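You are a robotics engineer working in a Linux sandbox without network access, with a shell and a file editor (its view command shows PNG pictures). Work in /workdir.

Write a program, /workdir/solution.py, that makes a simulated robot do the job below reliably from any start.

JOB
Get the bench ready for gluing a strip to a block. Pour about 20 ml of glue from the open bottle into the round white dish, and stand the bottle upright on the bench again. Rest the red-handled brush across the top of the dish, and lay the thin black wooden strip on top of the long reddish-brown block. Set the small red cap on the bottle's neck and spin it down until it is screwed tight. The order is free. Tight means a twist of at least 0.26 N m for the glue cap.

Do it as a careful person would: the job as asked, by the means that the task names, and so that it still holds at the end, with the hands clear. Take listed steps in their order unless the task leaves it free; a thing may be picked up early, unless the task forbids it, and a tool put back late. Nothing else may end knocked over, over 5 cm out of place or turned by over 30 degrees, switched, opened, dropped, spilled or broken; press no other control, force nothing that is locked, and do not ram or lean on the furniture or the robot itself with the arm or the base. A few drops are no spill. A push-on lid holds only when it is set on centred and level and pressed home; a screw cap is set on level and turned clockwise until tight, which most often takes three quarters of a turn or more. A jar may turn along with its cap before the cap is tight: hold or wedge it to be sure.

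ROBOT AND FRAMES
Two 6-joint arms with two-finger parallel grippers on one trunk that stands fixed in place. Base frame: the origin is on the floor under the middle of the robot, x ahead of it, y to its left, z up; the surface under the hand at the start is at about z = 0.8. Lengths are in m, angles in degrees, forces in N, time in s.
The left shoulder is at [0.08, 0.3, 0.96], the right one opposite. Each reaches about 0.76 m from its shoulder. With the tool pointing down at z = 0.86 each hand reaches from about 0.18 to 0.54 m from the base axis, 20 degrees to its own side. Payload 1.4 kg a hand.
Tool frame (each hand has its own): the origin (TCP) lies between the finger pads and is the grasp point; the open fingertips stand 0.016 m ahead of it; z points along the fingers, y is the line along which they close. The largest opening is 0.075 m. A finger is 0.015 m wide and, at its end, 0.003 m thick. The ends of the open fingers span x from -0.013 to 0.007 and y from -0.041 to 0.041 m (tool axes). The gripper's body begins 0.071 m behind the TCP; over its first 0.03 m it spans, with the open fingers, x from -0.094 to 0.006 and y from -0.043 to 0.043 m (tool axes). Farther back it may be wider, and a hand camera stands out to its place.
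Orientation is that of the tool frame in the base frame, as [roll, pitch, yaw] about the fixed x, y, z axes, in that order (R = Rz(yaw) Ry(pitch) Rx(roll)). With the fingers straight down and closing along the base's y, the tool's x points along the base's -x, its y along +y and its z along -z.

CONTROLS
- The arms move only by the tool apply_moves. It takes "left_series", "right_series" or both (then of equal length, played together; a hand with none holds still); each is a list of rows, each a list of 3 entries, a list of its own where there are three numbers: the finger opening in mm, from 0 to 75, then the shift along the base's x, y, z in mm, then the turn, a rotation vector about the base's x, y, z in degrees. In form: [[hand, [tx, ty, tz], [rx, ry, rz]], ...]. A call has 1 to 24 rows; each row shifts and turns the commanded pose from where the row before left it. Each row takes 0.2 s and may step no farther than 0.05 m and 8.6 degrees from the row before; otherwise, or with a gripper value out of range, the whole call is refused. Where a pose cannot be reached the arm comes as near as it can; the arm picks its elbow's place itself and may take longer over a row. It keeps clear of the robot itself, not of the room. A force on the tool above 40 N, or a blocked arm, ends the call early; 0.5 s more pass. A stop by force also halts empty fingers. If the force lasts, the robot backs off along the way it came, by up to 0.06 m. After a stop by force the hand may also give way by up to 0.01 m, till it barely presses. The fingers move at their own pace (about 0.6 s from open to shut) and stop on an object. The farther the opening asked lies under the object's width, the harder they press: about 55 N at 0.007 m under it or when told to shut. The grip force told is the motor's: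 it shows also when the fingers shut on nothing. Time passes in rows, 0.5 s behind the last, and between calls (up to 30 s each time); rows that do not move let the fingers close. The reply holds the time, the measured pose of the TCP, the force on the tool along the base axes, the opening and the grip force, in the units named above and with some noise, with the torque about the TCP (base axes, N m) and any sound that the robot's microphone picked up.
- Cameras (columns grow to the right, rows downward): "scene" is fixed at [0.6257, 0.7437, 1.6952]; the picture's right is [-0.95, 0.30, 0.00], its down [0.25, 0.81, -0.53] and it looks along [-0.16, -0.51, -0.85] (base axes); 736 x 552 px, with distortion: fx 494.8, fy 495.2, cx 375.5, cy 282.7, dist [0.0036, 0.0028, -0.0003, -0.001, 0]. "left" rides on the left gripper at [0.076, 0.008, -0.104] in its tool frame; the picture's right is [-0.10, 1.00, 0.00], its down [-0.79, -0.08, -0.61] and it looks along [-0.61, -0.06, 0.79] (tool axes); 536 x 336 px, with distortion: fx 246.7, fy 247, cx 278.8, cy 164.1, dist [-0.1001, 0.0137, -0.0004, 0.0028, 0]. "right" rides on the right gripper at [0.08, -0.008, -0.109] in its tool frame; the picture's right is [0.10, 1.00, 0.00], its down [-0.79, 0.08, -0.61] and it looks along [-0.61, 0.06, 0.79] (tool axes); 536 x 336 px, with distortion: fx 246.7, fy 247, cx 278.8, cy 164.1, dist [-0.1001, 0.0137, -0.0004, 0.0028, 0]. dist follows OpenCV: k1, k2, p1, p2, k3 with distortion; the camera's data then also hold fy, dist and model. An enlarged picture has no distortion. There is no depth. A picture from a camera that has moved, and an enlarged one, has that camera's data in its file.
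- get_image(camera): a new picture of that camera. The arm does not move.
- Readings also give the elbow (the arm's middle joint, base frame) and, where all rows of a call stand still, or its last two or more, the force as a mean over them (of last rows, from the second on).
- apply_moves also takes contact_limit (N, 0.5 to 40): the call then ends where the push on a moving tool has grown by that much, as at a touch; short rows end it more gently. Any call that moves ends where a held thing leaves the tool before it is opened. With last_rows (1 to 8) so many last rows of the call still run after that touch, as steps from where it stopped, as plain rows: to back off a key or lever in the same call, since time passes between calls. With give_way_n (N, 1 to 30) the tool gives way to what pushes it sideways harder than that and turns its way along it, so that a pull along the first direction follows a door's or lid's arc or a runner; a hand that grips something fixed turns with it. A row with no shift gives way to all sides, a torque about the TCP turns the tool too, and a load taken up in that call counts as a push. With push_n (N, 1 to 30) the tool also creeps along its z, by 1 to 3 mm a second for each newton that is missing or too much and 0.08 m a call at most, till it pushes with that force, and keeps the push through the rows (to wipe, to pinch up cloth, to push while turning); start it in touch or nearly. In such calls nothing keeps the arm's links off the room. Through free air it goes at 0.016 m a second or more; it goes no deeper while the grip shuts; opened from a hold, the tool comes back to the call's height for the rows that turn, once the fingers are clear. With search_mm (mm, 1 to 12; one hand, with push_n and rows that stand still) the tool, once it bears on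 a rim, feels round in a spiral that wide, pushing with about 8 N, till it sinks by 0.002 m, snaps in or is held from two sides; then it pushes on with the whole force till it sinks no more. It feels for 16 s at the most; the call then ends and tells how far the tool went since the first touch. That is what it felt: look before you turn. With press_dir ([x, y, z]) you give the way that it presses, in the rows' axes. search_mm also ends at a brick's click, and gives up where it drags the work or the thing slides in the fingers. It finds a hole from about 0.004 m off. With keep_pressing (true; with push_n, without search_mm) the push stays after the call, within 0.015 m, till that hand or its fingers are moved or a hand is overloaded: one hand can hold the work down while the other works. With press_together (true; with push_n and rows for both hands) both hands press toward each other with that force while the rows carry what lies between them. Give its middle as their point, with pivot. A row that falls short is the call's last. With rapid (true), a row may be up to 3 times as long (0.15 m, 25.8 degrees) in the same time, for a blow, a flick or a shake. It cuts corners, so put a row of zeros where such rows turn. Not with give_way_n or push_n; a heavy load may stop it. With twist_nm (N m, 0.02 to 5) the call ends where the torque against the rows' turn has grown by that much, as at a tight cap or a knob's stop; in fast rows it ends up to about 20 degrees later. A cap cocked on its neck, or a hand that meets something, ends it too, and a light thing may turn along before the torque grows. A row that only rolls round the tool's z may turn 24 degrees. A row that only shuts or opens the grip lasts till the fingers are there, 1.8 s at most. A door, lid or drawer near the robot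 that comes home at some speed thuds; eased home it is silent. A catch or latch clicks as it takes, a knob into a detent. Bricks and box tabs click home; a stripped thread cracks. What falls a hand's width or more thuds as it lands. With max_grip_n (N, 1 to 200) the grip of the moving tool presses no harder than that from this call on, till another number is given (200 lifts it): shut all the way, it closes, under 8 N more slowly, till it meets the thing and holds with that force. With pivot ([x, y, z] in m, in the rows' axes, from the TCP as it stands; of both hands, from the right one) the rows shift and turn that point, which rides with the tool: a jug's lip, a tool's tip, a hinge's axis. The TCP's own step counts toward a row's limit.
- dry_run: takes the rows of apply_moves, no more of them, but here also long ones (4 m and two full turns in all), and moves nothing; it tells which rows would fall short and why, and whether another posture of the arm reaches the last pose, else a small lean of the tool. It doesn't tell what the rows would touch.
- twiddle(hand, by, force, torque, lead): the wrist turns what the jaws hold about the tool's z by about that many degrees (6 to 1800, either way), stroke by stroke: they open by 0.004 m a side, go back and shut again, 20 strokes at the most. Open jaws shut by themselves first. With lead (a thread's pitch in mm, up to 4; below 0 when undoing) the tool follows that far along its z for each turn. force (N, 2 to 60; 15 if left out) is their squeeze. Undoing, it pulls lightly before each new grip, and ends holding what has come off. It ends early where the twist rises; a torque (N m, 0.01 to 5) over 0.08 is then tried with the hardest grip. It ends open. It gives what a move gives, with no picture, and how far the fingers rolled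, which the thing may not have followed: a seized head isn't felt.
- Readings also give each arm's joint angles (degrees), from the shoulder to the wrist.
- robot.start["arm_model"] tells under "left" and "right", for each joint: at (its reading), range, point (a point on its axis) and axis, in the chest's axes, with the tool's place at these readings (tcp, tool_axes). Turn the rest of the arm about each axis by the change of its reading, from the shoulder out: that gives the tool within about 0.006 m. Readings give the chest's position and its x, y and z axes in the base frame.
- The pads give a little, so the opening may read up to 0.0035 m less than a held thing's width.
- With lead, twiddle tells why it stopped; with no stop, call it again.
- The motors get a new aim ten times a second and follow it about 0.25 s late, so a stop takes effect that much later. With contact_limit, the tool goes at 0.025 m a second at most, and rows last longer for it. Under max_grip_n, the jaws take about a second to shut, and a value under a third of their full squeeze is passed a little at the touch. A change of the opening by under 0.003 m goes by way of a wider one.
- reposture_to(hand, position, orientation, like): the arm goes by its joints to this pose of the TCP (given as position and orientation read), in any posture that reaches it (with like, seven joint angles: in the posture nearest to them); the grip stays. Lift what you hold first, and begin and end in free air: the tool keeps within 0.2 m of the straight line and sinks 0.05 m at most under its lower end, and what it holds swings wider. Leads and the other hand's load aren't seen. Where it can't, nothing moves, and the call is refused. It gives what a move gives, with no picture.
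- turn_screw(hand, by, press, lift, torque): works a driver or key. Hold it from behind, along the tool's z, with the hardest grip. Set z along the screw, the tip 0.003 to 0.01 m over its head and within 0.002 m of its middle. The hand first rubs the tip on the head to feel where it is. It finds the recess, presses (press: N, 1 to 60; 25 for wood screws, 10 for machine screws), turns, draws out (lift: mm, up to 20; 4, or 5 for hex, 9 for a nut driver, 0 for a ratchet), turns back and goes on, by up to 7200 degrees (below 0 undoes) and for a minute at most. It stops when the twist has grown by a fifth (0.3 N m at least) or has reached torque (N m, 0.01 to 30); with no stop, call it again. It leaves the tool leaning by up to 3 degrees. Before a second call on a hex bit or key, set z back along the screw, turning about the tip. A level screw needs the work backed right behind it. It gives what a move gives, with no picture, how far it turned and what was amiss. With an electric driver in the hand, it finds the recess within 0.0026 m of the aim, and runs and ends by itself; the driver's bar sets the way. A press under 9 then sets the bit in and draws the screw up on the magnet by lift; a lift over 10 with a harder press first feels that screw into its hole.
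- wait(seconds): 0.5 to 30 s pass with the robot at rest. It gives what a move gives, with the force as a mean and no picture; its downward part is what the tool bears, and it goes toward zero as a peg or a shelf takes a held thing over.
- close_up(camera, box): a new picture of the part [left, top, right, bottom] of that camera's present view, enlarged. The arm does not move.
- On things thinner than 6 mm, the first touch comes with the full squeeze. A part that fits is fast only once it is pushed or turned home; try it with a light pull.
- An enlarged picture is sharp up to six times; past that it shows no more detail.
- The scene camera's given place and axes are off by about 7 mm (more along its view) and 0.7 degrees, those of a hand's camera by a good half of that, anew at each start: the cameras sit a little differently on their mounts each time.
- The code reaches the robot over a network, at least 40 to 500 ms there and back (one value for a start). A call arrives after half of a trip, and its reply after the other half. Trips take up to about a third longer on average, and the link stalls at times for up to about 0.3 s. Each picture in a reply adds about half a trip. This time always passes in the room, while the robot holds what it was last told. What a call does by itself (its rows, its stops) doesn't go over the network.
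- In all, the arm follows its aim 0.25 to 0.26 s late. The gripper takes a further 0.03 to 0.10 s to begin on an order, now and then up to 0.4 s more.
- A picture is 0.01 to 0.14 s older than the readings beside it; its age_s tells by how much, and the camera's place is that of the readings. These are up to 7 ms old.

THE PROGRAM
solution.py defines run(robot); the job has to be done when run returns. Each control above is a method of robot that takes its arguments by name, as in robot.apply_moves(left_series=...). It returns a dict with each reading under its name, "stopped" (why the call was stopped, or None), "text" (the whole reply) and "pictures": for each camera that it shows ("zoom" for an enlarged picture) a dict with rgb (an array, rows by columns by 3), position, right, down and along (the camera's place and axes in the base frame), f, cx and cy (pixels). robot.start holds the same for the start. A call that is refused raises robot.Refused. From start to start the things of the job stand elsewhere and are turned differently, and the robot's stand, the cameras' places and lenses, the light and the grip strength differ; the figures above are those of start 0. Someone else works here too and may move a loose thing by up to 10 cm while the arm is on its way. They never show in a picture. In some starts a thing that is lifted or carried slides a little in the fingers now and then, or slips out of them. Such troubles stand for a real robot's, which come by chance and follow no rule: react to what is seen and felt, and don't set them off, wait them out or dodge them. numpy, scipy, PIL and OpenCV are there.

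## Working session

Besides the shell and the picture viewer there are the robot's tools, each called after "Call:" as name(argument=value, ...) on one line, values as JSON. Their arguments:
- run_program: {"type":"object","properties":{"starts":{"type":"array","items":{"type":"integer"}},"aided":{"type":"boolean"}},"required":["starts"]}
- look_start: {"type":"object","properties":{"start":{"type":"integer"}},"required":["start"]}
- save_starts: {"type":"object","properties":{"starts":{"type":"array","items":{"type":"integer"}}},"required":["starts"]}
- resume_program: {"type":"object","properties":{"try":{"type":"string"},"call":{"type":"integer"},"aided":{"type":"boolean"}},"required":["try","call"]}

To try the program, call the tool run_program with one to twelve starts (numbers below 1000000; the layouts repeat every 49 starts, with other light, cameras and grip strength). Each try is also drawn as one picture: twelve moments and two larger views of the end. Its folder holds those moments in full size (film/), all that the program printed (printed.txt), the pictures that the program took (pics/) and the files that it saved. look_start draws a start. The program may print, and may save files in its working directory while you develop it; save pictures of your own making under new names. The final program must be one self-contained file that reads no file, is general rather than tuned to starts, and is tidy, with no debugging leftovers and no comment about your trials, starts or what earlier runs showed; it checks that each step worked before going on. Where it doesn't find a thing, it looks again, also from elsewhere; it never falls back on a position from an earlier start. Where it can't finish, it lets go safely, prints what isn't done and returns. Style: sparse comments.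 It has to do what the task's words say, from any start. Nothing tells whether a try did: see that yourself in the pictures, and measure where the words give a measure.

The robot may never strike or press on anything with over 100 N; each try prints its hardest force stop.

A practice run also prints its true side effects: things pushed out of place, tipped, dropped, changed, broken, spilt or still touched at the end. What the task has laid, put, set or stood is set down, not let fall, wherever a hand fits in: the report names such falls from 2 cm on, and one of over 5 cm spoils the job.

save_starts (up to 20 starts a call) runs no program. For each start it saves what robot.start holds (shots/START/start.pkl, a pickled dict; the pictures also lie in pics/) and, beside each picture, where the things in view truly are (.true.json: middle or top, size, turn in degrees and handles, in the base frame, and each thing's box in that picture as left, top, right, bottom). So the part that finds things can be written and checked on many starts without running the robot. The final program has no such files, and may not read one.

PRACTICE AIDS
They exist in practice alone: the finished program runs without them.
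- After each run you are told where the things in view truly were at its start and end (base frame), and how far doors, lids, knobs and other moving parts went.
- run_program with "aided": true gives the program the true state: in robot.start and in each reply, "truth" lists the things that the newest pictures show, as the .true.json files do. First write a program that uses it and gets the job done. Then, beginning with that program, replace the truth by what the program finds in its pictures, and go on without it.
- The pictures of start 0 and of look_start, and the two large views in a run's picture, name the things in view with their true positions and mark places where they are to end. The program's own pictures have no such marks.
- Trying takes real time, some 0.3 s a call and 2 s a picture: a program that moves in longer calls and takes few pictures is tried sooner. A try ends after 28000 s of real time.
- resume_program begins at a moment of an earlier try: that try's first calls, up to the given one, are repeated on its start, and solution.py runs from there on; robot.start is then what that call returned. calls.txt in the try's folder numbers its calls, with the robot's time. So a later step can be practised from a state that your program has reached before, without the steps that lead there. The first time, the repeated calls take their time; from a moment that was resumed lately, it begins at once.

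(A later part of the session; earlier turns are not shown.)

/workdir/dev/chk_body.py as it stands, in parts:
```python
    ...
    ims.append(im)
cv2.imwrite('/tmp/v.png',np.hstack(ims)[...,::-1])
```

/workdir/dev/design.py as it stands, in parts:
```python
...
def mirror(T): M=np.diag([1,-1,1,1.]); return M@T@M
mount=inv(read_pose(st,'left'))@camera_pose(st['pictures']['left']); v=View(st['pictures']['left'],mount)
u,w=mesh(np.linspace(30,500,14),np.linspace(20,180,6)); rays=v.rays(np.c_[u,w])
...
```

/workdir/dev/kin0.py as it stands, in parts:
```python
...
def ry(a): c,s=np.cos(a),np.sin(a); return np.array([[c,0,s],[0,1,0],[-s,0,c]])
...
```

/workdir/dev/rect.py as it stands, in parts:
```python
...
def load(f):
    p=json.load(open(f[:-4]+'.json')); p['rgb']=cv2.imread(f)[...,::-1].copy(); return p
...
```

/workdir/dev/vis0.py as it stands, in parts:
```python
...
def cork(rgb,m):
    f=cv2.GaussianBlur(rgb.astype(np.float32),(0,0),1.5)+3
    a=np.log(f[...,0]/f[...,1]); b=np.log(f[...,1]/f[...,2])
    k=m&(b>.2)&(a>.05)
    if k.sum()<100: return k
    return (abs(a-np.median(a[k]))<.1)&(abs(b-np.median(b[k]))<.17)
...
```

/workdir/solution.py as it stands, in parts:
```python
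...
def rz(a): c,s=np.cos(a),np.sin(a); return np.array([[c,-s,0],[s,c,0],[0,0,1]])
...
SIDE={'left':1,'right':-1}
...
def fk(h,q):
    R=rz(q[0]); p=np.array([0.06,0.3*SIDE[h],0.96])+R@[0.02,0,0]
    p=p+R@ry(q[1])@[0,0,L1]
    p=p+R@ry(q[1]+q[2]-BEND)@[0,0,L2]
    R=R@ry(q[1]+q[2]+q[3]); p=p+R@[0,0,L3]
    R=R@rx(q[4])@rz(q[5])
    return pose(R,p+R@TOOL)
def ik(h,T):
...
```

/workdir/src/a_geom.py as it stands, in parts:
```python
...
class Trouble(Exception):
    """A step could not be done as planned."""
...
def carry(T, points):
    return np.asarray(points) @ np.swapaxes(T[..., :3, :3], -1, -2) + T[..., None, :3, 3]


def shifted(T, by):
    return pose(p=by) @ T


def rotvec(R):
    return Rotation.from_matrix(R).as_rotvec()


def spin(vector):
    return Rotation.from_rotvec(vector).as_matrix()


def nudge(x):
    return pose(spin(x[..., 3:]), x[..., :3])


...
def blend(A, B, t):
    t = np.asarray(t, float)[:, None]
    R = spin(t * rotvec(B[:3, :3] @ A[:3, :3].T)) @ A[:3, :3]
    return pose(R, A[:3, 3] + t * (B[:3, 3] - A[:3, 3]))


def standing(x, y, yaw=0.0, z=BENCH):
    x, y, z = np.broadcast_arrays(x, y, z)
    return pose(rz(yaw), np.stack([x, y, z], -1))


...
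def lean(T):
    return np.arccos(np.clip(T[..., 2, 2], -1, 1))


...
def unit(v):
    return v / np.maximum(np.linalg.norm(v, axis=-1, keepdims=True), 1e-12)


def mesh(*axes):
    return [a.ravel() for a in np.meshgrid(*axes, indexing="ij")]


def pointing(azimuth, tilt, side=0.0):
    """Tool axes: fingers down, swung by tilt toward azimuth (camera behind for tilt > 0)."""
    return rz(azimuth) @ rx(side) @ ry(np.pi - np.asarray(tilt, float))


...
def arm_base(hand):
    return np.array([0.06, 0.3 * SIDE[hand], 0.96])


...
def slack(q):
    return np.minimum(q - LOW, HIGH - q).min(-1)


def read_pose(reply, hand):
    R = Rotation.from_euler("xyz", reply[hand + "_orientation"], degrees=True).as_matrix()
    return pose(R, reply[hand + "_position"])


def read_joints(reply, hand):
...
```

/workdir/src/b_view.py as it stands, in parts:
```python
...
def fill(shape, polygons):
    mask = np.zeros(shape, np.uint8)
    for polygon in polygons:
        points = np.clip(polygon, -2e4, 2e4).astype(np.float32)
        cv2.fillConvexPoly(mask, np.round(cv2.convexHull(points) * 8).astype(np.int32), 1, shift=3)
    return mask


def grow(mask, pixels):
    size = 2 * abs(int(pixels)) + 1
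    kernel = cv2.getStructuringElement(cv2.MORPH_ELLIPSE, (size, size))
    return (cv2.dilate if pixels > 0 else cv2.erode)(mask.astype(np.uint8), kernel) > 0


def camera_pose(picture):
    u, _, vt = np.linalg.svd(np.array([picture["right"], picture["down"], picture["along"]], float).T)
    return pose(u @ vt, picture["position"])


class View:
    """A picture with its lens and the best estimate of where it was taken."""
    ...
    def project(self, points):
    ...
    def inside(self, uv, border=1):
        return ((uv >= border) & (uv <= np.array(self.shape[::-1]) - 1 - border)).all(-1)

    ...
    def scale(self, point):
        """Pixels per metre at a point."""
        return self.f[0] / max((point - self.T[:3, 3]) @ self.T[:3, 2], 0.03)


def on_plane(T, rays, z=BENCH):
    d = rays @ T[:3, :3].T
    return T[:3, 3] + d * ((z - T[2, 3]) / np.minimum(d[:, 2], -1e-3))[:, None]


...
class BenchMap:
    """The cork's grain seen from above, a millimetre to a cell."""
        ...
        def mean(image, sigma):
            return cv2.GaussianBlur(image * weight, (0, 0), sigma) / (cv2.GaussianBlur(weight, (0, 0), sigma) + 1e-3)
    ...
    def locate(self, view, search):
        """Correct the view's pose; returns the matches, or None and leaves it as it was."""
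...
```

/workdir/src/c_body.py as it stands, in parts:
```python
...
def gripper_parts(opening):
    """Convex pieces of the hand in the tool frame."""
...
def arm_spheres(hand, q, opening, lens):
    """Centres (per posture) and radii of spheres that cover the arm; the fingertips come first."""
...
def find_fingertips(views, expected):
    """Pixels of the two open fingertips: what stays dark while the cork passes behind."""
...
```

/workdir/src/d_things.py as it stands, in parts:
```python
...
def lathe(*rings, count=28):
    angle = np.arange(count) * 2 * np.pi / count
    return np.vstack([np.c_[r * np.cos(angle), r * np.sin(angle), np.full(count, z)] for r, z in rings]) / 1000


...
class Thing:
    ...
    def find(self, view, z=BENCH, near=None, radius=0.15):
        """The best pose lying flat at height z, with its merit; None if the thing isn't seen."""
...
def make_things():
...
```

```bash
cd /workdir; cat > src/e_rig.py <<'E'
# ---------------------------------------------------------------- moving

FRICTION = np.array([0.11, 0.5, 0.34, 0.22, 0.24, 0.21]) * DEG
PARK = np.array([15, -45, 118, 55, 0, 0]) * DEG
SURVEY = np.array([[6, 11, 105, 30, 20, -92], [2, 23, 77, 74, -2, -61], [-17, 19, 84, 60, -26, -17],
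                   [-10, 25, 74, 61, 14, 29], [-18, 25, 75, 73, -14, 60]]) * DEG


def mirrored(hand, q):
    return q * np.array([SIDE[hand], 1, 1, 1, SIDE[hand], SIDE[hand]])


def joint_path(a, b):
    return np.linspace(a, b, int(abs(b - a).max() / (1.5 * DEG)) + 2)


def pace(hand, path, speed):
    """Postures one row apart, in runs short enough for one call that each ease in and out."""
    T = fk(hand, path)
    distance, angle = gap(T[:-1], T[1:])
    cost = np.max([distance / 0.034, angle / (6 * DEG), abs(np.diff(path, axis=0)).max(1) / (7 * DEG)], 0)
    at = np.r_[0, np.cumsum(cost / speed + 1e-9)]
    calls = int(at[-1] / 20) + 1
    count = int(np.ceil(at[-1] / calls + 0.7))
    share = np.cumsum([min(k + 1, count - k, 2) for k in range(count)], dtype=float)
    return [np.array([np.interp((k + share / share[-1]) * at[-1] / calls, at, joint) for joint in path.T]).T
            for k in range(calls)]


class Arm:
    """One arm: its readings, what has been learnt about their errors, and what it holds."""

    def __init__(self, hand, start):
        self.hand = hand
        self.offset, self.way, self.drift = np.zeros(6), np.zeros(6), np.eye(4)
        self.mount = inv(read_pose(start, hand)) @ camera_pose(start["pictures"][hand])
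        self.opening, self.held, self.hold = 0.075, None, None
        self.update(start)

    def update(self, reply):
        self.reading = read_joints(reply, self.hand)
        self.width = reply[self.hand + "_gripper_width"]
        self.force = np.array(reply.get(self.hand + "_mean force", reply[self.hand + "_ft_force"]))
        self.moment = np.array(reply[self.hand + "_moment"])

    @property
    def q(self):
        return self.reading + self.offset

    @property
    def T(self):
        return fk(self.hand, self.q) @ self.drift

    def posture(self, T):
        return ik(self.hand, T @ inv(self.drift))

    def line(self, A, B):
        distance, angle = gap(A, B)
        return self.posture(blend(A, B, np.linspace(0, 1, int(max(distance / 0.008, angle / (2 * DEG))) + 2)))

    def rows(self, postures):
        """Rows through the postures; each joint is led a little to overcome its friction."""
        last, aim, rows = self.q, fk(self.hand, self.reading + FRICTION * self.way), []
        for q in postures:
            self.way = np.clip(self.way + (q - last) / (0.15 * FRICTION + 0.03 * DEG), -1, 1)
            T = fk(self.hand, q - self.offset + FRICTION * self.way)
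            shift, twist = T[:3, 3] - aim[:3, 3], rotvec(T[:3, :3] @ aim[:3, :3].T)
            share = 1 / max(1, np.linalg.norm(shift) / 0.049, np.linalg.norm(twist) / (8.5 * DEG))
            rows.append([self.opening * 1000, (shift * share * 1000).tolist(), (twist * share / DEG).tolist()])
            last, aim = q, pose(spin(twist * share) @ aim[:3, :3], aim[:3, 3] + shift * share)
        return rows

    def still(self, count):
        return [[self.opening * 1000, [0, 0, 0], [0, 0, 0]] for _ in range(count)]

    def spheres(self, q=None, opening=None):
        opening = max(self.width, self.opening) if opening is None else opening
        return arm_spheres(self.hand, self.q if q is None else q, opening, self.mount[:3, 3])


class Rig:
    """Both arms in the room: free space, routes and moves."""

    def __init__(self, robot):
        self.robot = robot
        self.arms = {hand: Arm(hand, robot.start) for hand in SIDE}
        self.things = make_things()
        self.wall, self.right_edge = 0.76, -0.39
        self.random = np.random.default_rng(0)

    def other(self, arm):
        return self.arms["left" if arm.hand == "right" else "right"]

    def call(self, name, **arguments):
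        reply = getattr(self.robot, name)(**arguments)
        for arm in self.arms.values():
            arm.update(reply)
            if arm.held:
                arm.held.T = arm.T @ arm.hold
        return reply

    def play(self, paths, speed=1.0, rest=0, **options):
        """Follow one path of postures for each arm; returns why it was stopped, if it was."""
        runs = {arm: pace(arm.hand, path, speed) for arm, path in paths.items()}
        for k in range(max(map(len, runs.values()))):
            rows = {arm: arm.rows(run[k]) for arm, run in runs.items() if k < len(run)}
            count = min(max(map(len, rows.values())) + rest * all(k + 1 >= len(run) for run in runs.values()), 24)
            reply = self.call("apply_moves", **options, **{
                arm.hand + "_series": series + arm.still(count - len(series)) for arm, series in rows.items()})
            if reply["stopped"]:
                return reply["stopped"]
        return None

    def slide(self, arm, T, speed=0.6, rest=0, **options):
        path = arm.line(arm.T, T)
        if slack(path).min() < -3 * DEG:
            raise Trouble("a straight move leaves the arm's reach")
        return self.play({arm: path}, speed, rest, **options)

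    def settle(self, arm, T, within=0.001, tries=3):
        for _ in range(tries):
            distance, angle = gap(arm.T, T)
            if distance < within and angle < within * 12:
                break
            self.slide(arm, T, 0.5, rest=1)

    def fingers(self, arm, opening, **options):
        arm.opening = opening
        return self.call("apply_moves", **{arm.hand + "_series": arm.still(2)}, **options)

    def clearance(self, arm, q, opening=None, load=None, ignore=(), partner=True):
        """Room above the bench and room to everything else, for each posture."""
        centres, radii = arm.spheres(q, opening)
        thing, hold = load or (arm.held, arm.hold)
        if thing:
            skin = thing.skin[::len(thing.skin) // 60 + 1]
            centres = np.concatenate([centres, carry(fk(arm.hand, q) @ hold, skin)], 1)
            radii = np.r_[radii, np.zeros(len(skin))]
        x, y, z = np.moveaxis(centres, -1, 0)
        fixed = np.minimum.reduce([self.wall - x, np.maximum(y - self.right_edge + 0.04, z - 1.08) - 0.01])
        body = np.minimum(np.maximum.reduce([x - 0.16, abs(y) - 0.42, z - 0.9]), np.hypot(x + 0.06, y) - 0.06)
        body[:, (abs(y[0] - 0.3 * SIDE[arm.hand]) < 0.15) & (x[0] < 0.2) & (radii > 0.044)] = 1
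        room = np.minimum(fixed, body) - radii
        for other in self.things.values():
            if other.T is not None and other is not thing and other not in ignore:
                near = np.linalg.norm(centres - other.T[:3, 3], axis=-1) < other.size.max() + radii + 0.05
                room[near] = np.minimum(room[near], other.distance(centres[near]) - np.broadcast_to(radii, near.shape)[near])
        if partner:
            theirs, sizes = self.other(arm).spheres()
            for centre, size in list(zip(theirs, sizes))[:-40:5] + list(zip(theirs, sizes))[-40:]:
                if abs(centres - centre).max(-1).min() < 0.13:
                    room = np.minimum(room, np.linalg.norm(centres - centre, axis=-1) - radii - size - 0.008)
        return (z - radii).min(1) - BENCH, np.minimum(room.min(1), 0.05)

    def passable(self, arm, path, margin, ignore=()):
        if slack(path).min() < min(1.5 * DEG, slack(path[0]), slack(path[-1])) - 0.5 * DEG:
            return False
        T = fk(arm.hand, path)
        if arm.held and arm.held.name == "bottle" and lean(T @ arm.hold).max() > max(lean(T[0] @ arm.hold), 15 * DEG) + DEG:
            return False
        distance, angle = gap(T[:-1], T[1:])
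        run = np.r_[0, np.cumsum(distance + 0.05 * angle)]
        for room, need in zip(self.clearance(arm, path, ignore=ignore), (0.012, margin)):
            if (room < np.minimum(need, np.minimum(room[0] + 0.15 * run, room[-1] + 0.15 * (run[-1] - run))) - 0.002).any():
                return False
        return True

    def routes(self, arm, goal):
        start = arm.q
        A, B = (fk(arm.hand, q) @ arm.drift for q in (start, goal))
        upright = arm.held and arm.held.name == "bottle"

        def link(a, b):
            return arm.line(*(fk(arm.hand, q) @ arm.drift for q in (a, b))) if upright else joint_path(a, b)
        yield link(start, goal)
        yield arm.line(A, B)
        for height, back in [(0.85, 0), (0.875, 0), (0.91, 0), (0.91, 0.05), (0.96, 0), (0.96, 0.06), (1.02, 0.04)]:
            ends = []
            for T in (A, B):
                inward = unit((arm_base(arm.hand) - T[:3, 3]) * [1, 1, 0])
                ends.append(arm.line(T, shifted(T, UP * max(height - T[2, 3], 0) + back * inward)))
            yield np.vstack([ends[0], link(ends[0][-1], ends[1][-1]), ends[1][::-1]])
        for _ in range(150):
            vias = []
            for T in (A, B):
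                R = rz(self.random.normal(0, 0.3)) @ T[:3, :3]
                vias.append(arm.posture(pose(R, T[:3, 3] + self.random.normal([-0.03, 0, 0.06], 0.06))))
            if self.random.random() < 0.3 and not upright:
                vias.insert(1, mirrored(arm.hand, SURVEY[2] + self.random.normal(0, 0.25, 6)))
            if slack(np.array(vias)).min() > 2 * DEG:
                stops = [start] + vias + [goal]
                yield np.vstack([link(a, b) for a, b in zip(stops, stops[1:])])

    def travel(self, arm, goal, speed=1.0, rest=1, ignore=()):
        """Go to a pose or a posture by a free route."""
        goal = arm.posture(goal) if goal.shape == (4, 4) else goal
        for margin in (0.022, 0.008):
            for path in self.routes(arm, goal):
                if self.passable(arm, path, margin, ignore):
                    stopped = self.play({arm: path}, speed if margin > 0.01 else 0.5 * speed, rest)
                    if stopped:
                        raise Trouble(f"the {arm.hand} arm was stopped: {stopped}")
                    return
        raise Trouble(f"no free route for the {arm.hand} arm")

    def park(self, arm):
        goal = mirrored(arm.hand, PARK)
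        if abs(arm.q - goal).max() > 8 * DEG:
            arm.drift = np.eye(4)
            self.travel(arm, goal, rest=0)


E
cat > src/f_eyes.py <<'E'
# ---------------------------------------------------------------- seeing

class Eyes:
    """The cameras: their calibration, and keeping track of where the things are."""

    def __init__(self, rig):
        self.rig, self.map = rig, BenchMap()
        self.overview = View(rig.robot.start["pictures"]["scene"], camera_pose(rig.robot.start["pictures"]["scene"]))
        self.scene_error = np.eye(4)
        self.given, self.cork = {}, {}

    def mask(self, view, own=None):
        """Hide what the arms cover."""
        hidden = np.zeros(view.shape, np.uint8)
        for arm in self.rig.arms.values():
            parts = gripper_parts(arm.width)
            if arm is own:
                tool = view.T @ inv(arm.mount)
                hidden |= grow(fill(view.shape, [view.project(carry(tool, part)) for part in parts]), 1.5 * view.f[0] / 250)
                continue
            pad = 0.004 if self.cork else 0.03
            if ((carry(arm.T, np.vstack(parts)) - view.T[:3, 3]) @ view.T[:3, 2]).min() > 0.03:
                hidden |= grow(fill(view.shape, [view.project(carry(arm.T, part)) for part in parts]),
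                               min(pad * view.scale(arm.T[:3, 3]), 30))
            for centre, radius in zip(*arm.spheres()):
                uv = view.project(centre)
                if radius and (centre - view.T[:3, 3]) @ view.T[:3, 2] > 0.05 and abs(uv).max() < 3000:
                    cv2.circle(hidden, tuple(int(x) for x in uv), int((radius + pad) * view.scale(centre)), 1, -1)
        view.hidden = hidden > 0
        return view

    def scene(self, box):
        picture = self.rig.robot.close_up(camera="scene", box=[int(x) for x in box])["pictures"]["zoom"]
        return self.mask(View(picture, self.scene_error @ camera_pose(picture), self.overview.cork))

    def look(self, arm, locate=True):
        """A picture from the hand; the cork in it tells where the hand really is."""
        picture = self.rig.robot.get_image(camera=arm.hand)["pictures"][arm.hand]
        view = self.mask(View(picture, arm.T @ arm.mount), arm)
        self.given[arm.hand], self.cork[arm.hand] = camera_pose(picture), view.cork
        if locate and self.map.locate(view, 9):
            drift = inv(fk(arm.hand, arm.q)) @ view.T @ inv(arm.mount)
            distance, angle = gap(drift, np.eye(4))
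            if distance < 0.008 and angle < 2 * DEG:
                arm.drift = drift
                if arm.held:
                    arm.held.T = arm.T @ arm.hold
            view.T = arm.T @ arm.mount
        return view

    def zoom(self, arm, view, points, least=70):
        """An enlarged part of the hand's view that holds these points."""
        uv = view.project(points)
        size = np.array(view.shape[::-1])
        half = size * max((np.ptp(uv, axis=0) / size).max(), least / size[0]) / 2
        half *= min(1, (size / 2 / half).min())
        middle = np.clip((uv.min(0) + uv.max(0)) / 2, half, size - half)
        box = np.r_[middle - half, middle + half].round().astype(int).tolist()
        picture = self.rig.robot.close_up(camera=arm.hand, box=box)["pictures"]["zoom"]
        given = camera_pose(picture)
        T = arm.T @ arm.mount @ pose(self.given[arm.hand][:3, :3].T @ given[:3, :3])
        return self.mask(View(picture, T, view.cork), arm)

    def tiles(self):
        x, y = mesh(np.linspace(0.25, 0.78, 24), np.linspace(-0.52, 0.6, 48))
        uv = self.overview.project(np.c_[x, y, np.full(len(x), BENCH)])
        uv = uv[self.overview.inside(uv)]
        size = np.array(self.overview.shape[::-1])
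        step = size / np.clip(1150 / self.overview.scale(np.array([0.5, 0, BENCH])), 2, 3.6)
        while len(uv) > 15 and len(corners := np.clip(uv[::3, None] - step * [[0, 0], [0, 1], [1, 0], [1, 1]], 0, size - step).reshape(-1, 2)):
            covered = (abs(uv - (corners + step / 2)[:, None]) <= step / 2 + 0.1).all(-1)
            outer = 1 + np.linalg.norm(uv - uv.mean(0), axis=1) ** 3
            best = np.argmax(covered @ outer)
            yield np.r_[corners[best], corners[best] + step]
            uv = uv[~covered[best]]

    def calibrate(self, shots, tips):
        """Fit the scene camera's error, the joints' offsets and the hand cameras' mounts."""
        arms, scene = list(self.rig.arms.values()), self.overview.T
        mounts = [arm.mount for arm in arms]
        ends = np.array([TIP * [1, side, 1] + [0, side * 0.0375, 0] for side in (-1, 1)])
        arm_spread = np.r_[np.array([1.2, 0.7, 1, 1.8, 2.2, 2.2]) * DEG, 0.004, 0.004, 0.008, [1.2 * DEG] * 3]
        spread = np.r_[0.01, 0.01, 0.02, [DEG] * 3, arm_spread, arm_spread, np.tile([0.0007] * 3 + [0.12 * DEG] * 3, len(shots))]

        def camera(x, k):
            arm, reading = shots[k][:2]
            own = x[6 + 12 * arms.index(arm):][:12]
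            return fk(arm.hand, reading + own[:6]) @ mounts[arms.index(arm)] @ nudge(own[6:]) @ nudge(x[30 + 6 * k:][:6])

        def misfit(x):
            errors = [x / spread]
            for k, (_, _, _, found) in enumerate(shots):
                if found:
                    rays, points = (a[::len(a) // 25 + 1] for a in found)
                    there = on_plane(scene @ nudge(x[:6]), (points - scene[:3, 3]) @ scene[:3, :3])
                    errors.append((on_plane(camera(x, k), rays) - there)[:, :2].ravel() / 0.0003)
            for k, arm in enumerate(arms):
                if tips[arm] is not None:
                    local = carry(inv(mounts[k] @ nudge(x[12 + 12 * k:][:6])), ends)
                    errors.append((local[:, :2] / local[:, 2:] - tips[arm][:, :2]).ravel() / 0.0015)
            return np.concatenate(errors)

        x = least_squares(misfit, np.zeros(len(spread)), x_scale=spread, loss="soft_l1", f_scale=2.5, max_nfev=15).x
        self.scene_error = scene @ nudge(x[:6]) @ inv(scene)
        self.overview.T = scene @ nudge(x[:6])
        for k, arm in enumerate(arms):
            arm.offset, arm.mount = x[6 + 12 * k:][:6], mounts[k] @ nudge(x[12 + 12 * k:][:6])
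        for k, (_, _, view, _) in enumerate(shots):
            view.T = camera(x, k)

    def survey(self):
        """Map the bench and learn the errors of the cameras and the arms. Returns the views taken."""
        rig, arms = self.rig, list(self.rig.arms.values())
        rig.play({arm: np.vstack([lift := arm.line(arm.T, shifted(arm.T, 0.1 * UP)), joint_path(lift[-1], mirrored(arm.hand, PARK))])
                  for arm in arms})
        tiles = [self.scene(box) for box in self.tiles()]
        for view in tiles:
            self.map.add(view, 2.0)
        shots, masks = [], []
        for q in SURVEY:
            rig.play({arm: joint_path(arm.q, mirrored(arm.hand, q)) for arm in arms}, rest=2)
            for arm in arms:
                view = self.look(arm, locate=False)
                self.cork.clear()
                shots.append((arm, arm.reading, view, self.map.locate(view, 60)))
                masks.append([other.reading for other in arms])
        tips = {}
        for arm in arms:
            views = [view for owner, _, view, _ in shots if owner is arm]
            lens = View(rig.robot.start["pictures"][arm.hand], arm.mount)
            found = find_fingertips(views, lens.project([TIP * [1, side, 1] + [0, side * 0.0375, 0] for side in (-1, 1)]))
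            tips[arm] = None if found is None else lens.rays(found)
        self.calibrate(shots, tips)
        self.debug = shots, tips, tiles
        self.map = BenchMap()
        for view in tiles:
            view.T = self.scene_error @ view.T
            self.map.add(view, 2.0)
        now = [arm.reading for arm in arms]
        self.cork["known"] = True
        for (arm, _, view, _), readings in zip(shots, masks):
            arms[0].reading, arms[1].reading = readings
            self.map.add(self.mask(view, arm), 0.45)
        arms[0].reading, arms[1].reading = now
        return tiles + [view for _, _, view, _ in shots]


E
cat > dev/build.sh <<'E'
#!/bin/bash
# build.sh [experiment]: solution.py = src parts (+ dev tools + experiment)
cd /workdir
if [ -z "$1" ]; then cat src/[a-z]_*.py > solution.py; else cat src/[a-y]_*.py dev/tools.py dev/$1.py > solution.py; fi
python -m py_compile solution.py && wc -l solution.py
E
chmod +x dev/build.sh
cat > dev/tools.py <<'E'

import pickle, time, os
np.set_printoptions(precision=2,suppress=True,linewidth=200)
NM={'glue bottle':'bottle','glue dish':'dish','glue brush':'brush','ebony strip':'strip','mahogany block':'block','glue cap':'cap','felt buffing block':'felt'}
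class Tap:
    def __init__(s,robot,count=0):
        s.r=robot; s.start=robot.start; s.Refused=robot.Refused; s.count=count; s.truth={}; s.log=[]; s.t=0; s.note(robot.start)
    def note(s,r):
        s.t=r.get('time_s',s.t)
        for t in r.get('truth',[]) or []:
            s.truth[NM.get(t['name'],t['name'])]=t
    def __getattr__(s,name):
        def f(**k):
            r=getattr(s.r,name)(**k); s.count+=1; s.note(r); s.last=r
            s.log.append((name,k,{a:b for a,b in r.items() if a!='pictures'}))
            if r.get('stopped'): print('STOP',s.count,name,r['stopped'])
            return r
        return f
    def pose(s,n):
        t=s.truth[n]; return standing(t['centre'][0],t['centre'][1],t['yaw']*DEG,t['foot_top_z'][0])
def use_truth(rig,names=None):
    for n,th in rig.things.items():
        if n in rig.robot.truth and (names is None or n in names): th.T=rig.robot.pose(n)
    b=rig.robot.truth.get('cork-faced assembly bench')
    if b: rig.wall=b['top'][0]+.29; rig.right_edge=b['top'][1]-.62
def save_state(rig,eyes,name):
    d=dict(count=rig.robot.count,truth=rig.robot.truth,wall=rig.wall,edge=rig.right_edge,
      arms={h:{k:(v.name if isinstance(v,Thing) else v) for k,v in vars(a).items()} for h,a in rig.arms.items()},
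      things={n:{k:v for k,v in vars(t).items() if k not in('parts','probes','seed','fence','skin')} for n,t in rig.things.items()},
      grain=eyes.map.grain.astype(np.float16),known=eyes.map.known,scene_error=eyes.scene_error,oT=eyes.overview.T,start=rig.robot.start,cork=eyes.cork)
    pickle.dump(d,open(f'state_{name}.pkl','wb')); print('state',name,'call',rig.robot.count,'t',rig.robot.t)
def load_state(robot,path):
    d=pickle.load(open(path,'rb')); tap=Tap(robot,d['count']); tap.truth={**d['truth'],**tap.truth}; tap.start=d['start']
    rig=Rig(tap); eyes=Eyes(rig); rig.wall,rig.right_edge=d['wall'],d['edge']
    for n,t in d['things'].items(): vars(rig.things[n]).update(t)
    for h,a in d['arms'].items():
        vars(rig.arms[h]).update(a); rig.arms[h].held=rig.things[a['held']] if a['held'] else None
    eyes.map.grain=d['grain'].astype(np.float32); eyes.map.known=d['known']; eyes.scene_error=d['scene_error']; eyes.overview.T=d['oT']; eyes.cork=d['cork']
    return rig,eyes
def keep(name,**k):
    pickle.dump({a:(dict(rgb=v.rgb,f=v.f,c=v.c,dist=v.dist,T=v.T,cork=v.cork,hidden=np.packbits(v.hidden)) if isinstance(v,View) else v) for a,v in k.items()},open(name+'.pkl','wb'))
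E
cat > dev/x1.py <<'E'
def run(robot):
    tap=Tap(robot); rig=Rig(tap); eyes=Eyes(rig); t0=time.process_time()
    views=eyes.survey(); shots,tips,tiles=eyes.debug
    print('cpu',time.process_time()-t0,'tiles',len(tiles),'located',[0 if f is None else len(f[0]) for _,_,_,f in shots],'tips',[t is not None for t in tips.values()])
    for h,a in rig.arms.items(): print(h,a.offset/DEG,a.mount[:3,3]*1000)
    for k,v in enumerate(views): keep(f'view{k:02d}',v=v)
    use_truth(rig); save_state(rig,eyes,'survey')
    for h,a in rig.arms.items():
        rig.park(rig.other(a))
        best=None
        for x,y in zip(*mesh(np.arange(.36,.53,.02),np.arange(.05,.33,.02)*SIDE[h])):
            T=pose(pointing(0,0),[x,y,.83]); q=a.posture(T)
            if slack(q)<5*DEG or x<rig.wall-.55: continue
            c=rig.clearance(a,q[None])[1][0]
            if best is None or c>best[0]: best=c,T
        T=best[1]; rig.fingers(a,0.004); rig.travel(a,T); rig.settle(a,T); v=eyes.look(a); print(h,'drift',v.located,a.drift[:3,3]*1000,rotvec(a.drift[:3,:3])/DEG)
        rig.settle(a,T); print('err',(a.T-T)[:3,3]*1000)
        rig.slide(a,shifted(T,[0,0,-.008]),.2,rest=2); out=[]
        for k in range(9):
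            rig.call('apply_moves',**{h+'_series':[[4,[0,0,-1.5],[0,0,0]]]+a.still(3)}); out.append([(a.T[2,3]-.8)*1000,a.force[2]])
        print(np.array(out).T); v=eyes.look(a); print('touch',v.located,(a.T[2,3]-.8)*1000,a.drift[:3,3]*1000)
        rig.slide(a,shifted(T,[0,0,.02])); rig.fingers(a,.075)
E
dev/build.sh x1
```

```text
1089 solution.py
```

Call:
run_program(starts=[0,1,2,3], aided=true)

```text
start 0: the program ran to its end; ended at 94 s after 63 calls; force stops 0; side effects: none; picture: runs/007_start0/film.png
truly, at the start (base frame, m): glue bottle middle [0.593, 0.138, 0.857], turned 177.0 degrees; glue dish middle [0.521, 0.037, 0.817], turned 127.0 degrees; cork-faced assembly bench top [0.64, 0.07, 0.8], turned -180.0 degrees; glue brush middle [0.536, 0.54, 0.808], turned -64.0 degrees; ebony strip middle [0.518, 0.207, 0.803], turned -85.0 degrees; mahogany block middle [0.544, -0.076, 0.809], turned 1.0 degrees; glue cap middle [0.52, 0.323, 0.812], turned -180.0 degrees; felt buffing block middle [0.69, 0.343, 0.815], turned -180.0 degrees
truly, at the end (base frame, m): glue bottle middle [0.593, 0.138, 0.857], turned 177.0 degrees; glue dish middle [0.521, 0.037, 0.817], turned 127.0 degrees; cork-faced assembly bench top [0.64, 0.07, 0.8], turned -180.0 degrees; glue brush middle [0.536, 0.54, 0.808], turned -64.0 degrees; ebony strip middle [0.518, 0.207, 0.803], turned -85.0 degrees; mahogany block middle [0.544, -0.076, 0.809], turned 1.0 degrees; glue cap middle [0.52, 0.323, 0.812], turned -180.0 degrees
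cpu 7.049079276 tiles 6 located [86, 98, 89, 96, 88, 91, 83, 89, 87, 94] tips [True, True]
left [-0.04 -0.13 -0.13  0.45 -0.04  0.51] [  85.37    9.05 -116.55]
right [-0.8   0.19 -0.45  1.57 -1.51 -3.39] [  83.62   -5.51 -105.58]
state survey call 22 t 27.4
left drift True [-0.4   1.17  0.69] [-0.31 -0.25  0.03]
err [ 0.59 -0.18  0.58]
[[21.47 20.27 19.37 17.07 16.47 16.37 16.37 16.17 16.17]
 [ 1.73  1.85  1.61  1.81  2.94  3.45  3.9   5.6   5.8 ]]
touch True 17.30695737119281 [-0.35  1.69 -0.46]
right drift True [-1.46 -1.19  0.29] [ 0.16 -0.2   0.1 ]
err [0.16 0.77 0.29]
[[21.6  20.47 19.17 17.27 16.67 16.57 16.46 16.36 16.26]
 [ 1.48  2.35  1.86  1.49  2.69  3.49  4.85  5.04  5.13]]
touch True 17.20790332587063 [-0.84 -0.03 -0.65]

start 1: the program ran to its end; ended at 102 s after 65 calls; force stops 0; side effects: none; picture: runs/007_start1/film.png
truly, at the start (base frame, m): glue bottle middle [0.423, 0.109, 0.857], turned 100.0 degrees; glue dish middle [0.639, -0.141, 0.817], turned -142.0 degrees; cork-faced assembly bench top [0.54, 0.07, 0.8], turned -180.0 degrees; glue brush middle [0.545, 0.365, 0.808], turned 62.0 degrees; ebony strip middle [0.388, -0.087, 0.803], turned 82.0 degrees; mahogany block middle [0.379, -0.267, 0.809], turned -96.0 degrees; glue cap middle [0.469, 0.17, 0.812], turned -180.0 degrees; felt buffing block middle [0.639, 0.19, 0.815], turned -180.0 degrees
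truly, at the end (base frame, m): glue bottle middle [0.423, 0.109, 0.857], turned 100.0 degrees; glue dish middle [0.639, -0.141, 0.817], turned -142.0 degrees; cork-faced assembly bench top [0.54, 0.07, 0.8], turned -180.0 degrees; glue brush middle [0.545, 0.365, 0.808], turned 62.0 degrees; ebony strip middle [0.388, -0.087, 0.803], turned 82.0 degrees; mahogany block middle [0.379, -0.267, 0.809], turned -96.0 degrees; glue cap middle [0.469, 0.17, 0.812], turned -180.0 degrees; felt buffing block middle [0.639, 0.19, 0.815], turned -180.0 degrees
cpu 7.014096317 tiles 5 located [80, 98, 88, 78, 86, 91, 80, 92, 92, 90] tips [True, True]
left [-1.21 -0.25 -0.35 -1.03 -2.87  2.08] [  80.32    7.02 -111.9 ]
right [-0.31  0.01 -0.47  0.69  1.43 -2.64] [  79.76   -9.25 -108.09]
state survey call 21 t 28.0
left drift True [ 3.47 -1.31  1.5 ] [ 0.01 -0.16  0.32]
err [ 0.35 -0.    0.74]
[[17.93 17.12 16.84 15.54 15.04 15.04 14.94 14.95 14.85]
 [ 1.2   1.7   1.82  1.94  3.75  3.75  5.25  5.66  7.34]]
touch True 15.331958218228415 [ 3.66 -1.58  1.02]
right drift True [-2.55  1.73  2.12] [ 0.22 -0.05  0.01]
err [-1.34 -0.36 -0.37]
[[21.42 20.34 19.33 16.33 16.03 15.92 15.83 15.93 15.93]
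 [ 0.84  1.49  1.45  0.87  1.36  1.68  3.2   3.83  4.53]]
touch True 16.04791321928034 [-1.08  2.61  2.  ]

start 2: the program ran to its end; ended at 88 s after 60 calls; force stops 0; side effects: none; picture: runs/007_start2/film.png
truly, at the start (base frame, m): glue bottle middle [0.692, 0.007, 0.857], turned 146.0 degrees; glue dish middle [0.483, -0.135, 0.817], turned -2.0 degrees; cork-faced assembly bench top [0.64, 0.22, 0.8], turned -180.0 degrees; glue brush middle [0.515, 0.365, 0.808], turned -128.0 degrees; ebony strip middle [0.434, -0.021, 0.803], turned 94.0 degrees; mahogany block middle [0.564, -0.375, 0.809], turned -178.0 degrees; glue cap middle [0.52, 0.137, 0.812], turned -180.0 degrees; felt buffing block middle [0.69, 0.157, 0.815], turned -180.0 degrees
truly, at the end (base frame, m): glue bottle middle [0.692, 0.007, 0.857], turned 146.0 degrees; glue dish middle [0.483, -0.135, 0.817], turned -2.0 degrees; cork-faced assembly bench top [0.64, 0.22, 0.8], turned -180.0 degrees; glue brush middle [0.515, 0.365, 0.808], turned -128.0 degrees; ebony strip middle [0.434, -0.021, 0.803], turned 94.0 degrees; mahogany block middle [0.564, -0.375, 0.809], turned -178.0 degrees; glue cap middle [0.52, 0.137, 0.812], turned -180.0 degrees
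cpu 6.669903721 tiles 4 located [86, 92, 77, 94, 87, 96, 83, 90, 86, 89] tips [True, True]
left [-1.31 -0.4   0.35 -2.26 -0.    0.53] [  82.08    6.76 -113.72]
right [-1.    0.12  0.15  1.8   1.83 -0.8 ] [  82.8   -11.58 -118.15]
state survey call 20 t 25.3
left drift True [ 1.17 -0.42  1.56] [-0.36 -0.14  0.18]
err [ 0.04 -0.38 -0.85]
[[22.31 21.41 19.12 16.91 16.42 14.93 14.45 14.45 14.45]
 [ 1.34  1.82  1.69  1.29  1.29  1.45  3.27  3.05  3.9 ]]
touch True 14.614418016861253 [ 1.03 -0.19  1.39]
right drift True [-1.31 -0.04  0.08] [-0.05 -0.08  0.07]
err [-0.44  0.06 -0.01]
[[22.21 20.92 19.72 18.22 16.42 15.31 15.21 15.11 15.01]
 [ 1.93  1.64  1.93  2.19  2.01  3.21  3.38  4.2   5.08]]
touch True 15.81552841676126 [-1.23  0.48 -0.72]

start 3: the program ran to its end; ended at 106 s after 61 calls; force stops 0; side effects: none; picture: runs/007_start3/film.png
truly, at the start (base frame, m): glue bottle middle [0.604, 0.005, 0.857], turned 163.0 degrees; glue dish middle [0.672, -0.119, 0.817], turned 133.0 degrees; cork-faced assembly bench top [0.49, 0.07, 0.8], turned -180.0 degrees; glue brush middle [0.56, 0.368, 0.808], turned -12.0 degrees; ebony strip middle [0.462, -0.06, 0.803], turned -101.0 degrees; mahogany block middle [0.407, -0.298, 0.809], turned -16.0 degrees; glue cap middle [0.525, 0.17, 0.812], turned -180.0 degrees; felt buffing block middle [0.695, 0.19, 0.815], turned -180.0 degrees
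truly, at the end (base frame, m): glue bottle middle [0.604, 0.005, 0.857], turned 163.0 degrees; glue dish middle [0.672, -0.119, 0.817], turned 133.0 degrees; cork-faced assembly bench top [0.49, 0.07, 0.8], turned -180.0 degrees; glue brush middle [0.56, 0.368, 0.808], turned -12.0 degrees; ebony strip middle [0.462, -0.06, 0.803], turned -101.0 degrees; mahogany block middle [0.407, -0.298, 0.809], turned -16.0 degrees; glue cap middle [0.525, 0.17, 0.812], turned -180.0 degrees; felt buffing block middle [0.695, 0.19, 0.815], turned -180.0 degrees
cpu 6.362393557 tiles 3 located [88, 54, 86, 37, 85, 49, 83, 76, 86, 73] tips [True, True]
left [-1.02 -0.04  0.    0.5  -2.25 -1.14] [  77.96    9.7  -108.79]
right [-0.35  0.07  0.    1.62  1.12  3.56] [  81.19   -4.38 -108.83]
state survey call 19 t 29.7
left drift True [-2.21  2.    0.91] [-0.68 -0.44  0.03]
err [ 0.47 -0.29 -0.39]
[[19.47 18.77 16.97 16.46 16.36 16.26 16.16 16.06 16.06]
 [ 1.22  1.25  1.3   2.63  3.06  4.2   4.53  5.57  6.23]]
touch True 16.37880340605058 [-1.73  1.86  0.6 ]
right drift True [-2.11 -3.69  2.09] [ 0.79 -0.37 -0.04]
err [ 0.03  0.59 -0.85]
[[23.08 21.09 19.18 18.87 18.47 16.18 15.68 15.68 15.58]
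 [ 1.64  1.7   1.44  1.44  1.55  1.7   2.44  2.87  3.96]]
touch True 16.64034636219469 [-1.33 -2.75  1.04]
```

```bash
cd /workdir; cat >> dev/tools.py <<'E'
def pour_pose(lip,psi,sigma,theta):
    R=rz(psi)@ry(theta); p=lip-(R@np.array([.011,0,.114]))
    return pose(R@rz(sigma),p)
def vantage(rig,arm,point,dist=(.16,.35),elev=(40,70),n=4000,want=None):
    r=rig.random; R=pointing(r.uniform(-np.pi,np.pi,n),r.uniform(-40,40,n)*DEG,r.uniform(-40,40,n)*DEG)
    ray=unit(np.c_[r.uniform(-.5,.5,n),r.uniform(-.45,-.2,n),np.ones(n)]); d=r.uniform(*dist,n)
    w=(R@arm.mount[:3,:3]@ray[...,None])[...,0]; c=point-w*d[:,None]; T=pose(R,c-R@arm.mount[:3,3]); q=ik(arm.hand,T)
    e=np.arcsin(-w[:,2])/DEG; ok=(slack(q)>5*DEG)&(e>elev[0])&(e<elev[1]); q,c,d,e,T=q[ok],c[ok],d[ok],e[ok],T[ok]
    fl,room=rig.clearance(arm,q); C,Rr=rig.other(arm).spheres()
    seg=point+np.linspace(.15,1,14)[:,None,None]*(c-point)
    occ=(np.linalg.norm(seg[...,None,:]-C,axis=-1)-Rr).min((0,2))
    b=rig.things['bottle']; occ=np.minimum(occ,b.distance(seg.reshape(-1,3)).reshape(seg.shape[:2]).min(0))
    s=-d+np.minimum(occ,.03)*10-(fl<.02)*10-(room<.03)*10+(0 if want is None else want(c,e))
    k=np.argmax(s); print('vantage',d[k],e[k],occ[k],room[k]); return T[k]
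def ring(T,r,z): return carry(T,lathe((r,z[0]),(r,z[1])))
E
cat > dev/x2.py <<'E'
def run(robot):
    rig,eyes=load_state(robot,'/workdir/runs/007_start0/state_survey.pkl'); tap=rig.robot
    L,R=rig.arms['left'],rig.arms['right']; b,d=rig.things['bottle'],rig.things['dish']
    rig.park(R)
    az=np.arctan2(b.T[1,3]-.3,b.T[0,3]-.06); G=pose(pointing(az,55*DEG),b.T[:3,3]+[0,0,.052]+.004*np.array([np.cos(az),np.sin(az),0]))
    P=shifted(G,-.07*G[:3,2]); rig.travel(L,P); v=eyes.look(L); print(v.located,L.drift[:3,3]*1000)
    print('bottle',b.find(v,near=b.T[:3,3]),b.T[:3,3]); keep('pre',v=v)
    rig.settle(L,P); rig.slide(L,G,.4,rest=1); rig.settle(L,G); keep('at',v=eyes.look(L)); rig.settle(L,G)
    r=rig.call('wait',seconds=.5); f0=L.force
    r=rig.fingers(L,0,max_grip_n=30); print(r['text']); L.held,L.hold=b,inv(L.T)@b.T
    rig.slide(L,shifted(L.T,[0,0,.03]),.3,rest=2); v=eyes.look(L); keep('lift',v=v); print(v.located,L.drift[:3,3]*1000,rotvec(L.drift[:3,:3])/DEG,L.force,tap.truth['bottle'],b.T[:3,3])
    lip=d.T[:3,3]+[0,0,.085]; best=None; th=np.arange(40,101,5)*DEG
    for psi,sg in zip(*mesh(np.arange(0,360,10)*DEG,np.arange(0,360,10)*DEG)):
        q=L.posture(pour_pose(lip,psi,sg,th)@inv(L.hold)); s=slack(q).min()
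        if s<3*DEG: continue
        fl,room=rig.clearance(L,q); m=min(s/DEG/1000,fl.min(),room.min()*2)
        if best is None or m>best[0]: best=m,psi,sg,q,fl,room
    m,psi,sg,q,fl,room=best; print(m,psi/DEG,sg/DEG,q[[0,-1]]/DEG,fl*1000,room*1000)
    at=lambda t:pour_pose(lip,psi,sg,t*DEG)@inv(L.hold)
    U=shifted(pour_pose(lip,psi,sg,0)@inv(L.hold),[0,0,.07]); U=shifted(U,-.07*np.array([np.cos(psi),np.sin(psi),0]))
    rig.travel(L,U,.5); rig.slide(L,shifted(at(40),[0,0,.02]),.5,rest=2)
    V=vantage(rig,R,d.T[:3,3]+[0,0,.02]); rig.travel(R,V); vr=eyes.look(R); keep('r0',v=vr,z=eyes.zoom(R,vr,ring(d.T,45,(0,100))),d=eyes.zoom(R,vr,ring(d.T,38,(0,35))))
    keep('l0',v=eyes.look(L))
    rig.plan=None; keep('plan',lip=lip,psi=psi,sg=sg); save_state(rig,eyes,'ready')
    for t in range(50,96,3):
        rig.slide(L,at(t),.3,rest=4); keep(f'p{t}',z=eyes.zoom(R,vr,ring(d.T,45,(0,100))),t=tap.t,tilt=lean(b.T)/DEG)
        print(t,tap.t,lean(b.T)/DEG,tap.truth['bottle'].get('tilt'),L.force,[l for l in tap.log[-2][2]['text'].split('\n') if 'sound' in l or 'hear' in l])
        if t in(65,80): keep(f'l{t}',v=eyes.look(L))
    rig.slide(L,at(50),.5,rest=2); keep('end',z=eyes.zoom(R,vr,ring(d.T,38,(0,35)))); print(tap.truth['dish'],tap.truth['bottle'])
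E
dev/build.sh x2; head -30 runs/007_start0/calls.txt
```

```text
1111 solution.py
1 3.4 s apply_moves
2 3.7 s close_up
3 4.0 s close_up
4 4.3 s close_up
5 4.7 s close_up
6 4.9 s close_up
7 5.2 s close_up
8 10.3 s apply_moves
9 10.4 s get_image
10 11.1 s get_image
11 14.4 s apply_moves
12 14.6 s get_image
13 15.2 s get_image
14 19.1 s apply_moves
15 19.2 s get_image
16 19.8 s get_image
17 23.3 s apply_moves
18 23.5 s get_image
19 24.1 s get_image
20 27.4 s apply_moves
21 27.6 s get_image
22 28.2 s get_image
23 35.5 s apply_moves
24 37.2 s apply_moves
25 40.9 s apply_moves
26 42.0 s apply_moves
27 43.0 s apply_moves
28 44.1 s apply_moves
29 44.3 s get_image
30 45.7 s apply_moves
```

Call:
resume_program(try="007_start0", call=22, aided=true)

```text
start 0: the program ran to its end; ended at 125 s after 61 calls; force stops 0; side effects: glue is still touched; picture: runs/008_start0/film.png
truly, at the start (base frame, m): glue bottle middle [0.593, 0.138, 0.857], turned 177.0 degrees; glue dish middle [0.521, 0.037, 0.817], turned 127.0 degrees; cork-faced assembly bench top [0.64, 0.07, 0.8], turned -180.0 degrees; glue brush middle [0.536, 0.54, 0.808], turned -64.0 degrees; ebony strip middle [0.518, 0.207, 0.803], turned -85.0 degrees; mahogany block middle [0.544, -0.076, 0.809], turned 1.0 degrees; glue cap middle [0.52, 0.323, 0.812], turned -180.0 degrees; felt buffing block middle [0.69, 0.343, 0.815], turned -180.0 degrees
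truly, at the end (base frame, m): glue bottle middle [0.508, -0.005, 0.89], turned -121.0 degrees; glue dish middle [0.528, 0.051, 0.817], turned 125.0 degrees; cork-faced assembly bench top [0.64, 0.07, 0.8], turned -180.0 degrees; glue brush middle [0.536, 0.54, 0.808], turned -64.0 degrees; ebony strip middle [0.518, 0.207, 0.803], turned -85.0 degrees; mahogany block middle [0.544, -0.08, 0.809], turned 3.0 degrees; glue cap middle [0.52, 0.323, 0.812], turned -180.0 degrees; felt buffing block middle [0.69, 0.343, 0.815], turned -180.0 degrees
1]
left_mean force: [-1.55, 0.59, 0.3]
left_moment: [-0.04, -0.06, -0.02]
left_gripper_width: 0.0509
left_gripper_force: 27.1
left_joint angles: [16.9, 38.1, 0.0, 100.2, -13.8, 90.2, 0.9]
left_elbow: [0.2335, 0.2483, 1.1679]
right_position: [0.2682, -0.3539, 1.0964]
right_orientation: [176.9, 53.5, 160.0]
right_ft_force: [0.8, 1.3, 1.4]
right_mean force: [0.54, 1.06, 1.62]
right_moment: [-0.05, 0.07, -0.01]
right_gripper_width: 0.0749
right_gripper_force: 0.1
right_joint angles: [-13.6, -45.6, 0.0, 118.4, 53.6, 92.1, 3.8]
right_elbow: [-0.1035, -0.2591, 1.1455]
left joints allow a turn about the tool's z of: [120.0, -120.0]
chest position: [-0.0001, -0.0002, 0.9599]
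chest axes: [[1.0, 0.0, 0.0], [0.0, 1.0, 0.0], [0.0, 0.0, 1.0]]
True [ 3.86  0.96 -0.37] [0.01 0.42 0.28] [ 1.86 -0.23 -4.66] {'name': 'glue bottle', 'centre': [0.587, 0.143, 0.869], 'size': [0.053, 0.053, 0.114], 'yaw': 178.0, 'tilt': 3, 'foot_top_z': [0.81, 0.927]} [0.58 0.14 0.81]
-0.008540750178917422 59.99999999999999 180.0 [[-34.33  57.33  50.29  61.85 -15.18 -83.85]
 [-19.59  63.34  45.06  66.1   46.19 -79.06]] [-8.54 -2.99  3.23 10.07 17.49 25.41 33.78 42.46 51.27 60.33 62.72 58.96 55.4 ] [-1.67  1.41 -1.54  6.21  1.48  7.41 15.78 24.46 28.55 32.17 35.9  32.26 28.23]
vantage 0.18067045586985744 43.777543310184704 0.01948540890779204 -0.057512575187321266
state ready call 47 t 79.4
50 84.0 49.50996125670507 50 [ 7.06 -3.75  0.36] []
53 86.5 52.812044106811946 53 [-7.23  5.27 -3.71] []
56 88.9 56.18646246852745 56 [ 3.26 -1.76 -1.81] []
59 91.2 59.22907840690427 59 [ 5.57 -3.45 -1.79] []
62 93.5 61.490257503727726 62 [-10.37   5.09  -4.91] []
65 95.9 64.77721907546602 65 [-0.03 -0.79 -3.46] []
68 98.6 67.96620493623395 68 [ 1.22 -1.63 -3.86] []
71 100.9 70.99633557316672 71 [-7.34  1.31 -4.49] []
74 103.2 74.46896739131188 75 [-9.3   1.76 -4.76] []
77 105.5 76.66501649083219 77 [-9.87  1.52 -5.4 ] []
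80 107.8 80.728862707735 80 [ 1.43 -3.07 -4.94] []
83 110.4 81.98223956513152 67 [-9.75  1.55 -5.06] []
86 112.7 85.53521614254062 65 [-5.48  0.36 -2.87] []
89 115.0 88.60382846704412 66 [-5.48  1.06 -3.52] []
92 117.4 90.73072110795385 65 [-3.5  -0.4  -3.78] []
95 119.9 94.35092531217003 68 [-8.05  0.64 -5.49] []
{'name': 'glue dish', 'centre': [0.528, 0.051, 0.817], 'size': [0.07, 0.068, 0.035], 'yaw': 125.0, 'tilt': 0, 'foot_top_z': [0.8, 0.835]} {'name': 'glue bottle', 'centre': [0.508, -0.005, 0.89], 'size': [0.053, 0.053, 0.114], 'yaw': -121.0, 'tilt': 30, 'foot_top_z': [0.825, 0.955]}
```

```bash
cd /workdir; head -20 runs/008_start0/printed.txt; cat > dev/sheet.py <<'E'
import sys,pickle,cv2,numpy as np
# sheet.py run cols name:key ...
run,cols=sys.argv[1],int(sys.argv[2]); ims=[]
for a in sys.argv[3:]:
    n,k=a.split(':'); im=pickle.load(open(f'/workdir/runs/{run}/{n}.pkl','rb'))[k]['rgb']; im=cv2.resize(im,(536,336),interpolation=cv2.INTER_AREA)
    cv2.putText(im,a,(4,14),0,.5,(255,255,0),1); ims.append(im)
while len(ims)%cols: ims.append(ims[0]*0)
cv2.imwrite('/tmp/v.png',np.vstack([np.hstack(ims[i:i+cols]) for i in range(0,len(ims),cols)])[...,::-1])
E
python dev/sheet.py 008_start0 3 pre:v at:v lift:v r0:v r0:d l0:v p59:z p68:z p74:z p80:z p86:z end:z
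```

```text
True [ 3.12 -1.22 -1.01]
bottle (array([[ 1.  ,  0.  ,  0.  ,  0.59],
       [-0.  ,  1.  ,  0.  ,  0.14],
       [ 0.  ,  0.  ,  1.  ,  0.8 ],
       [ 0.  ,  0.  ,  0.  ,  1.  ]]), np.float64(0.5812205776063006)) [0.59 0.14 0.8 ]
time_s: 49.8
left_position: [0.5997, 0.1363, 0.8528]
left_orientation: [-178.8, 55.5, 164.8]
left_ft_force: [-1.5, 0.6, -1.1]
left_mean force: [-1.55, 0.59, 0.3]
left_moment: [-0.04, -0.06, -0.02]
left_gripper_width: 0.0509
left_gripper_force: 27.1
left_joint angles: [16.9, 38.1, 0.0, 100.2, -13.8, 90.2, 0.9]
left_elbow: [0.2335, 0.2483, 1.1679]
right_position: [0.2682, -0.3539, 1.0964]
right_orientation: [176.9, 53.5, 160.0]
right_ft_force: [0.8, 1.3, 1.4]
right_mean force: [0.54, 1.06, 1.62]
right_moment: [-0.05, 0.07, -0.01]
```

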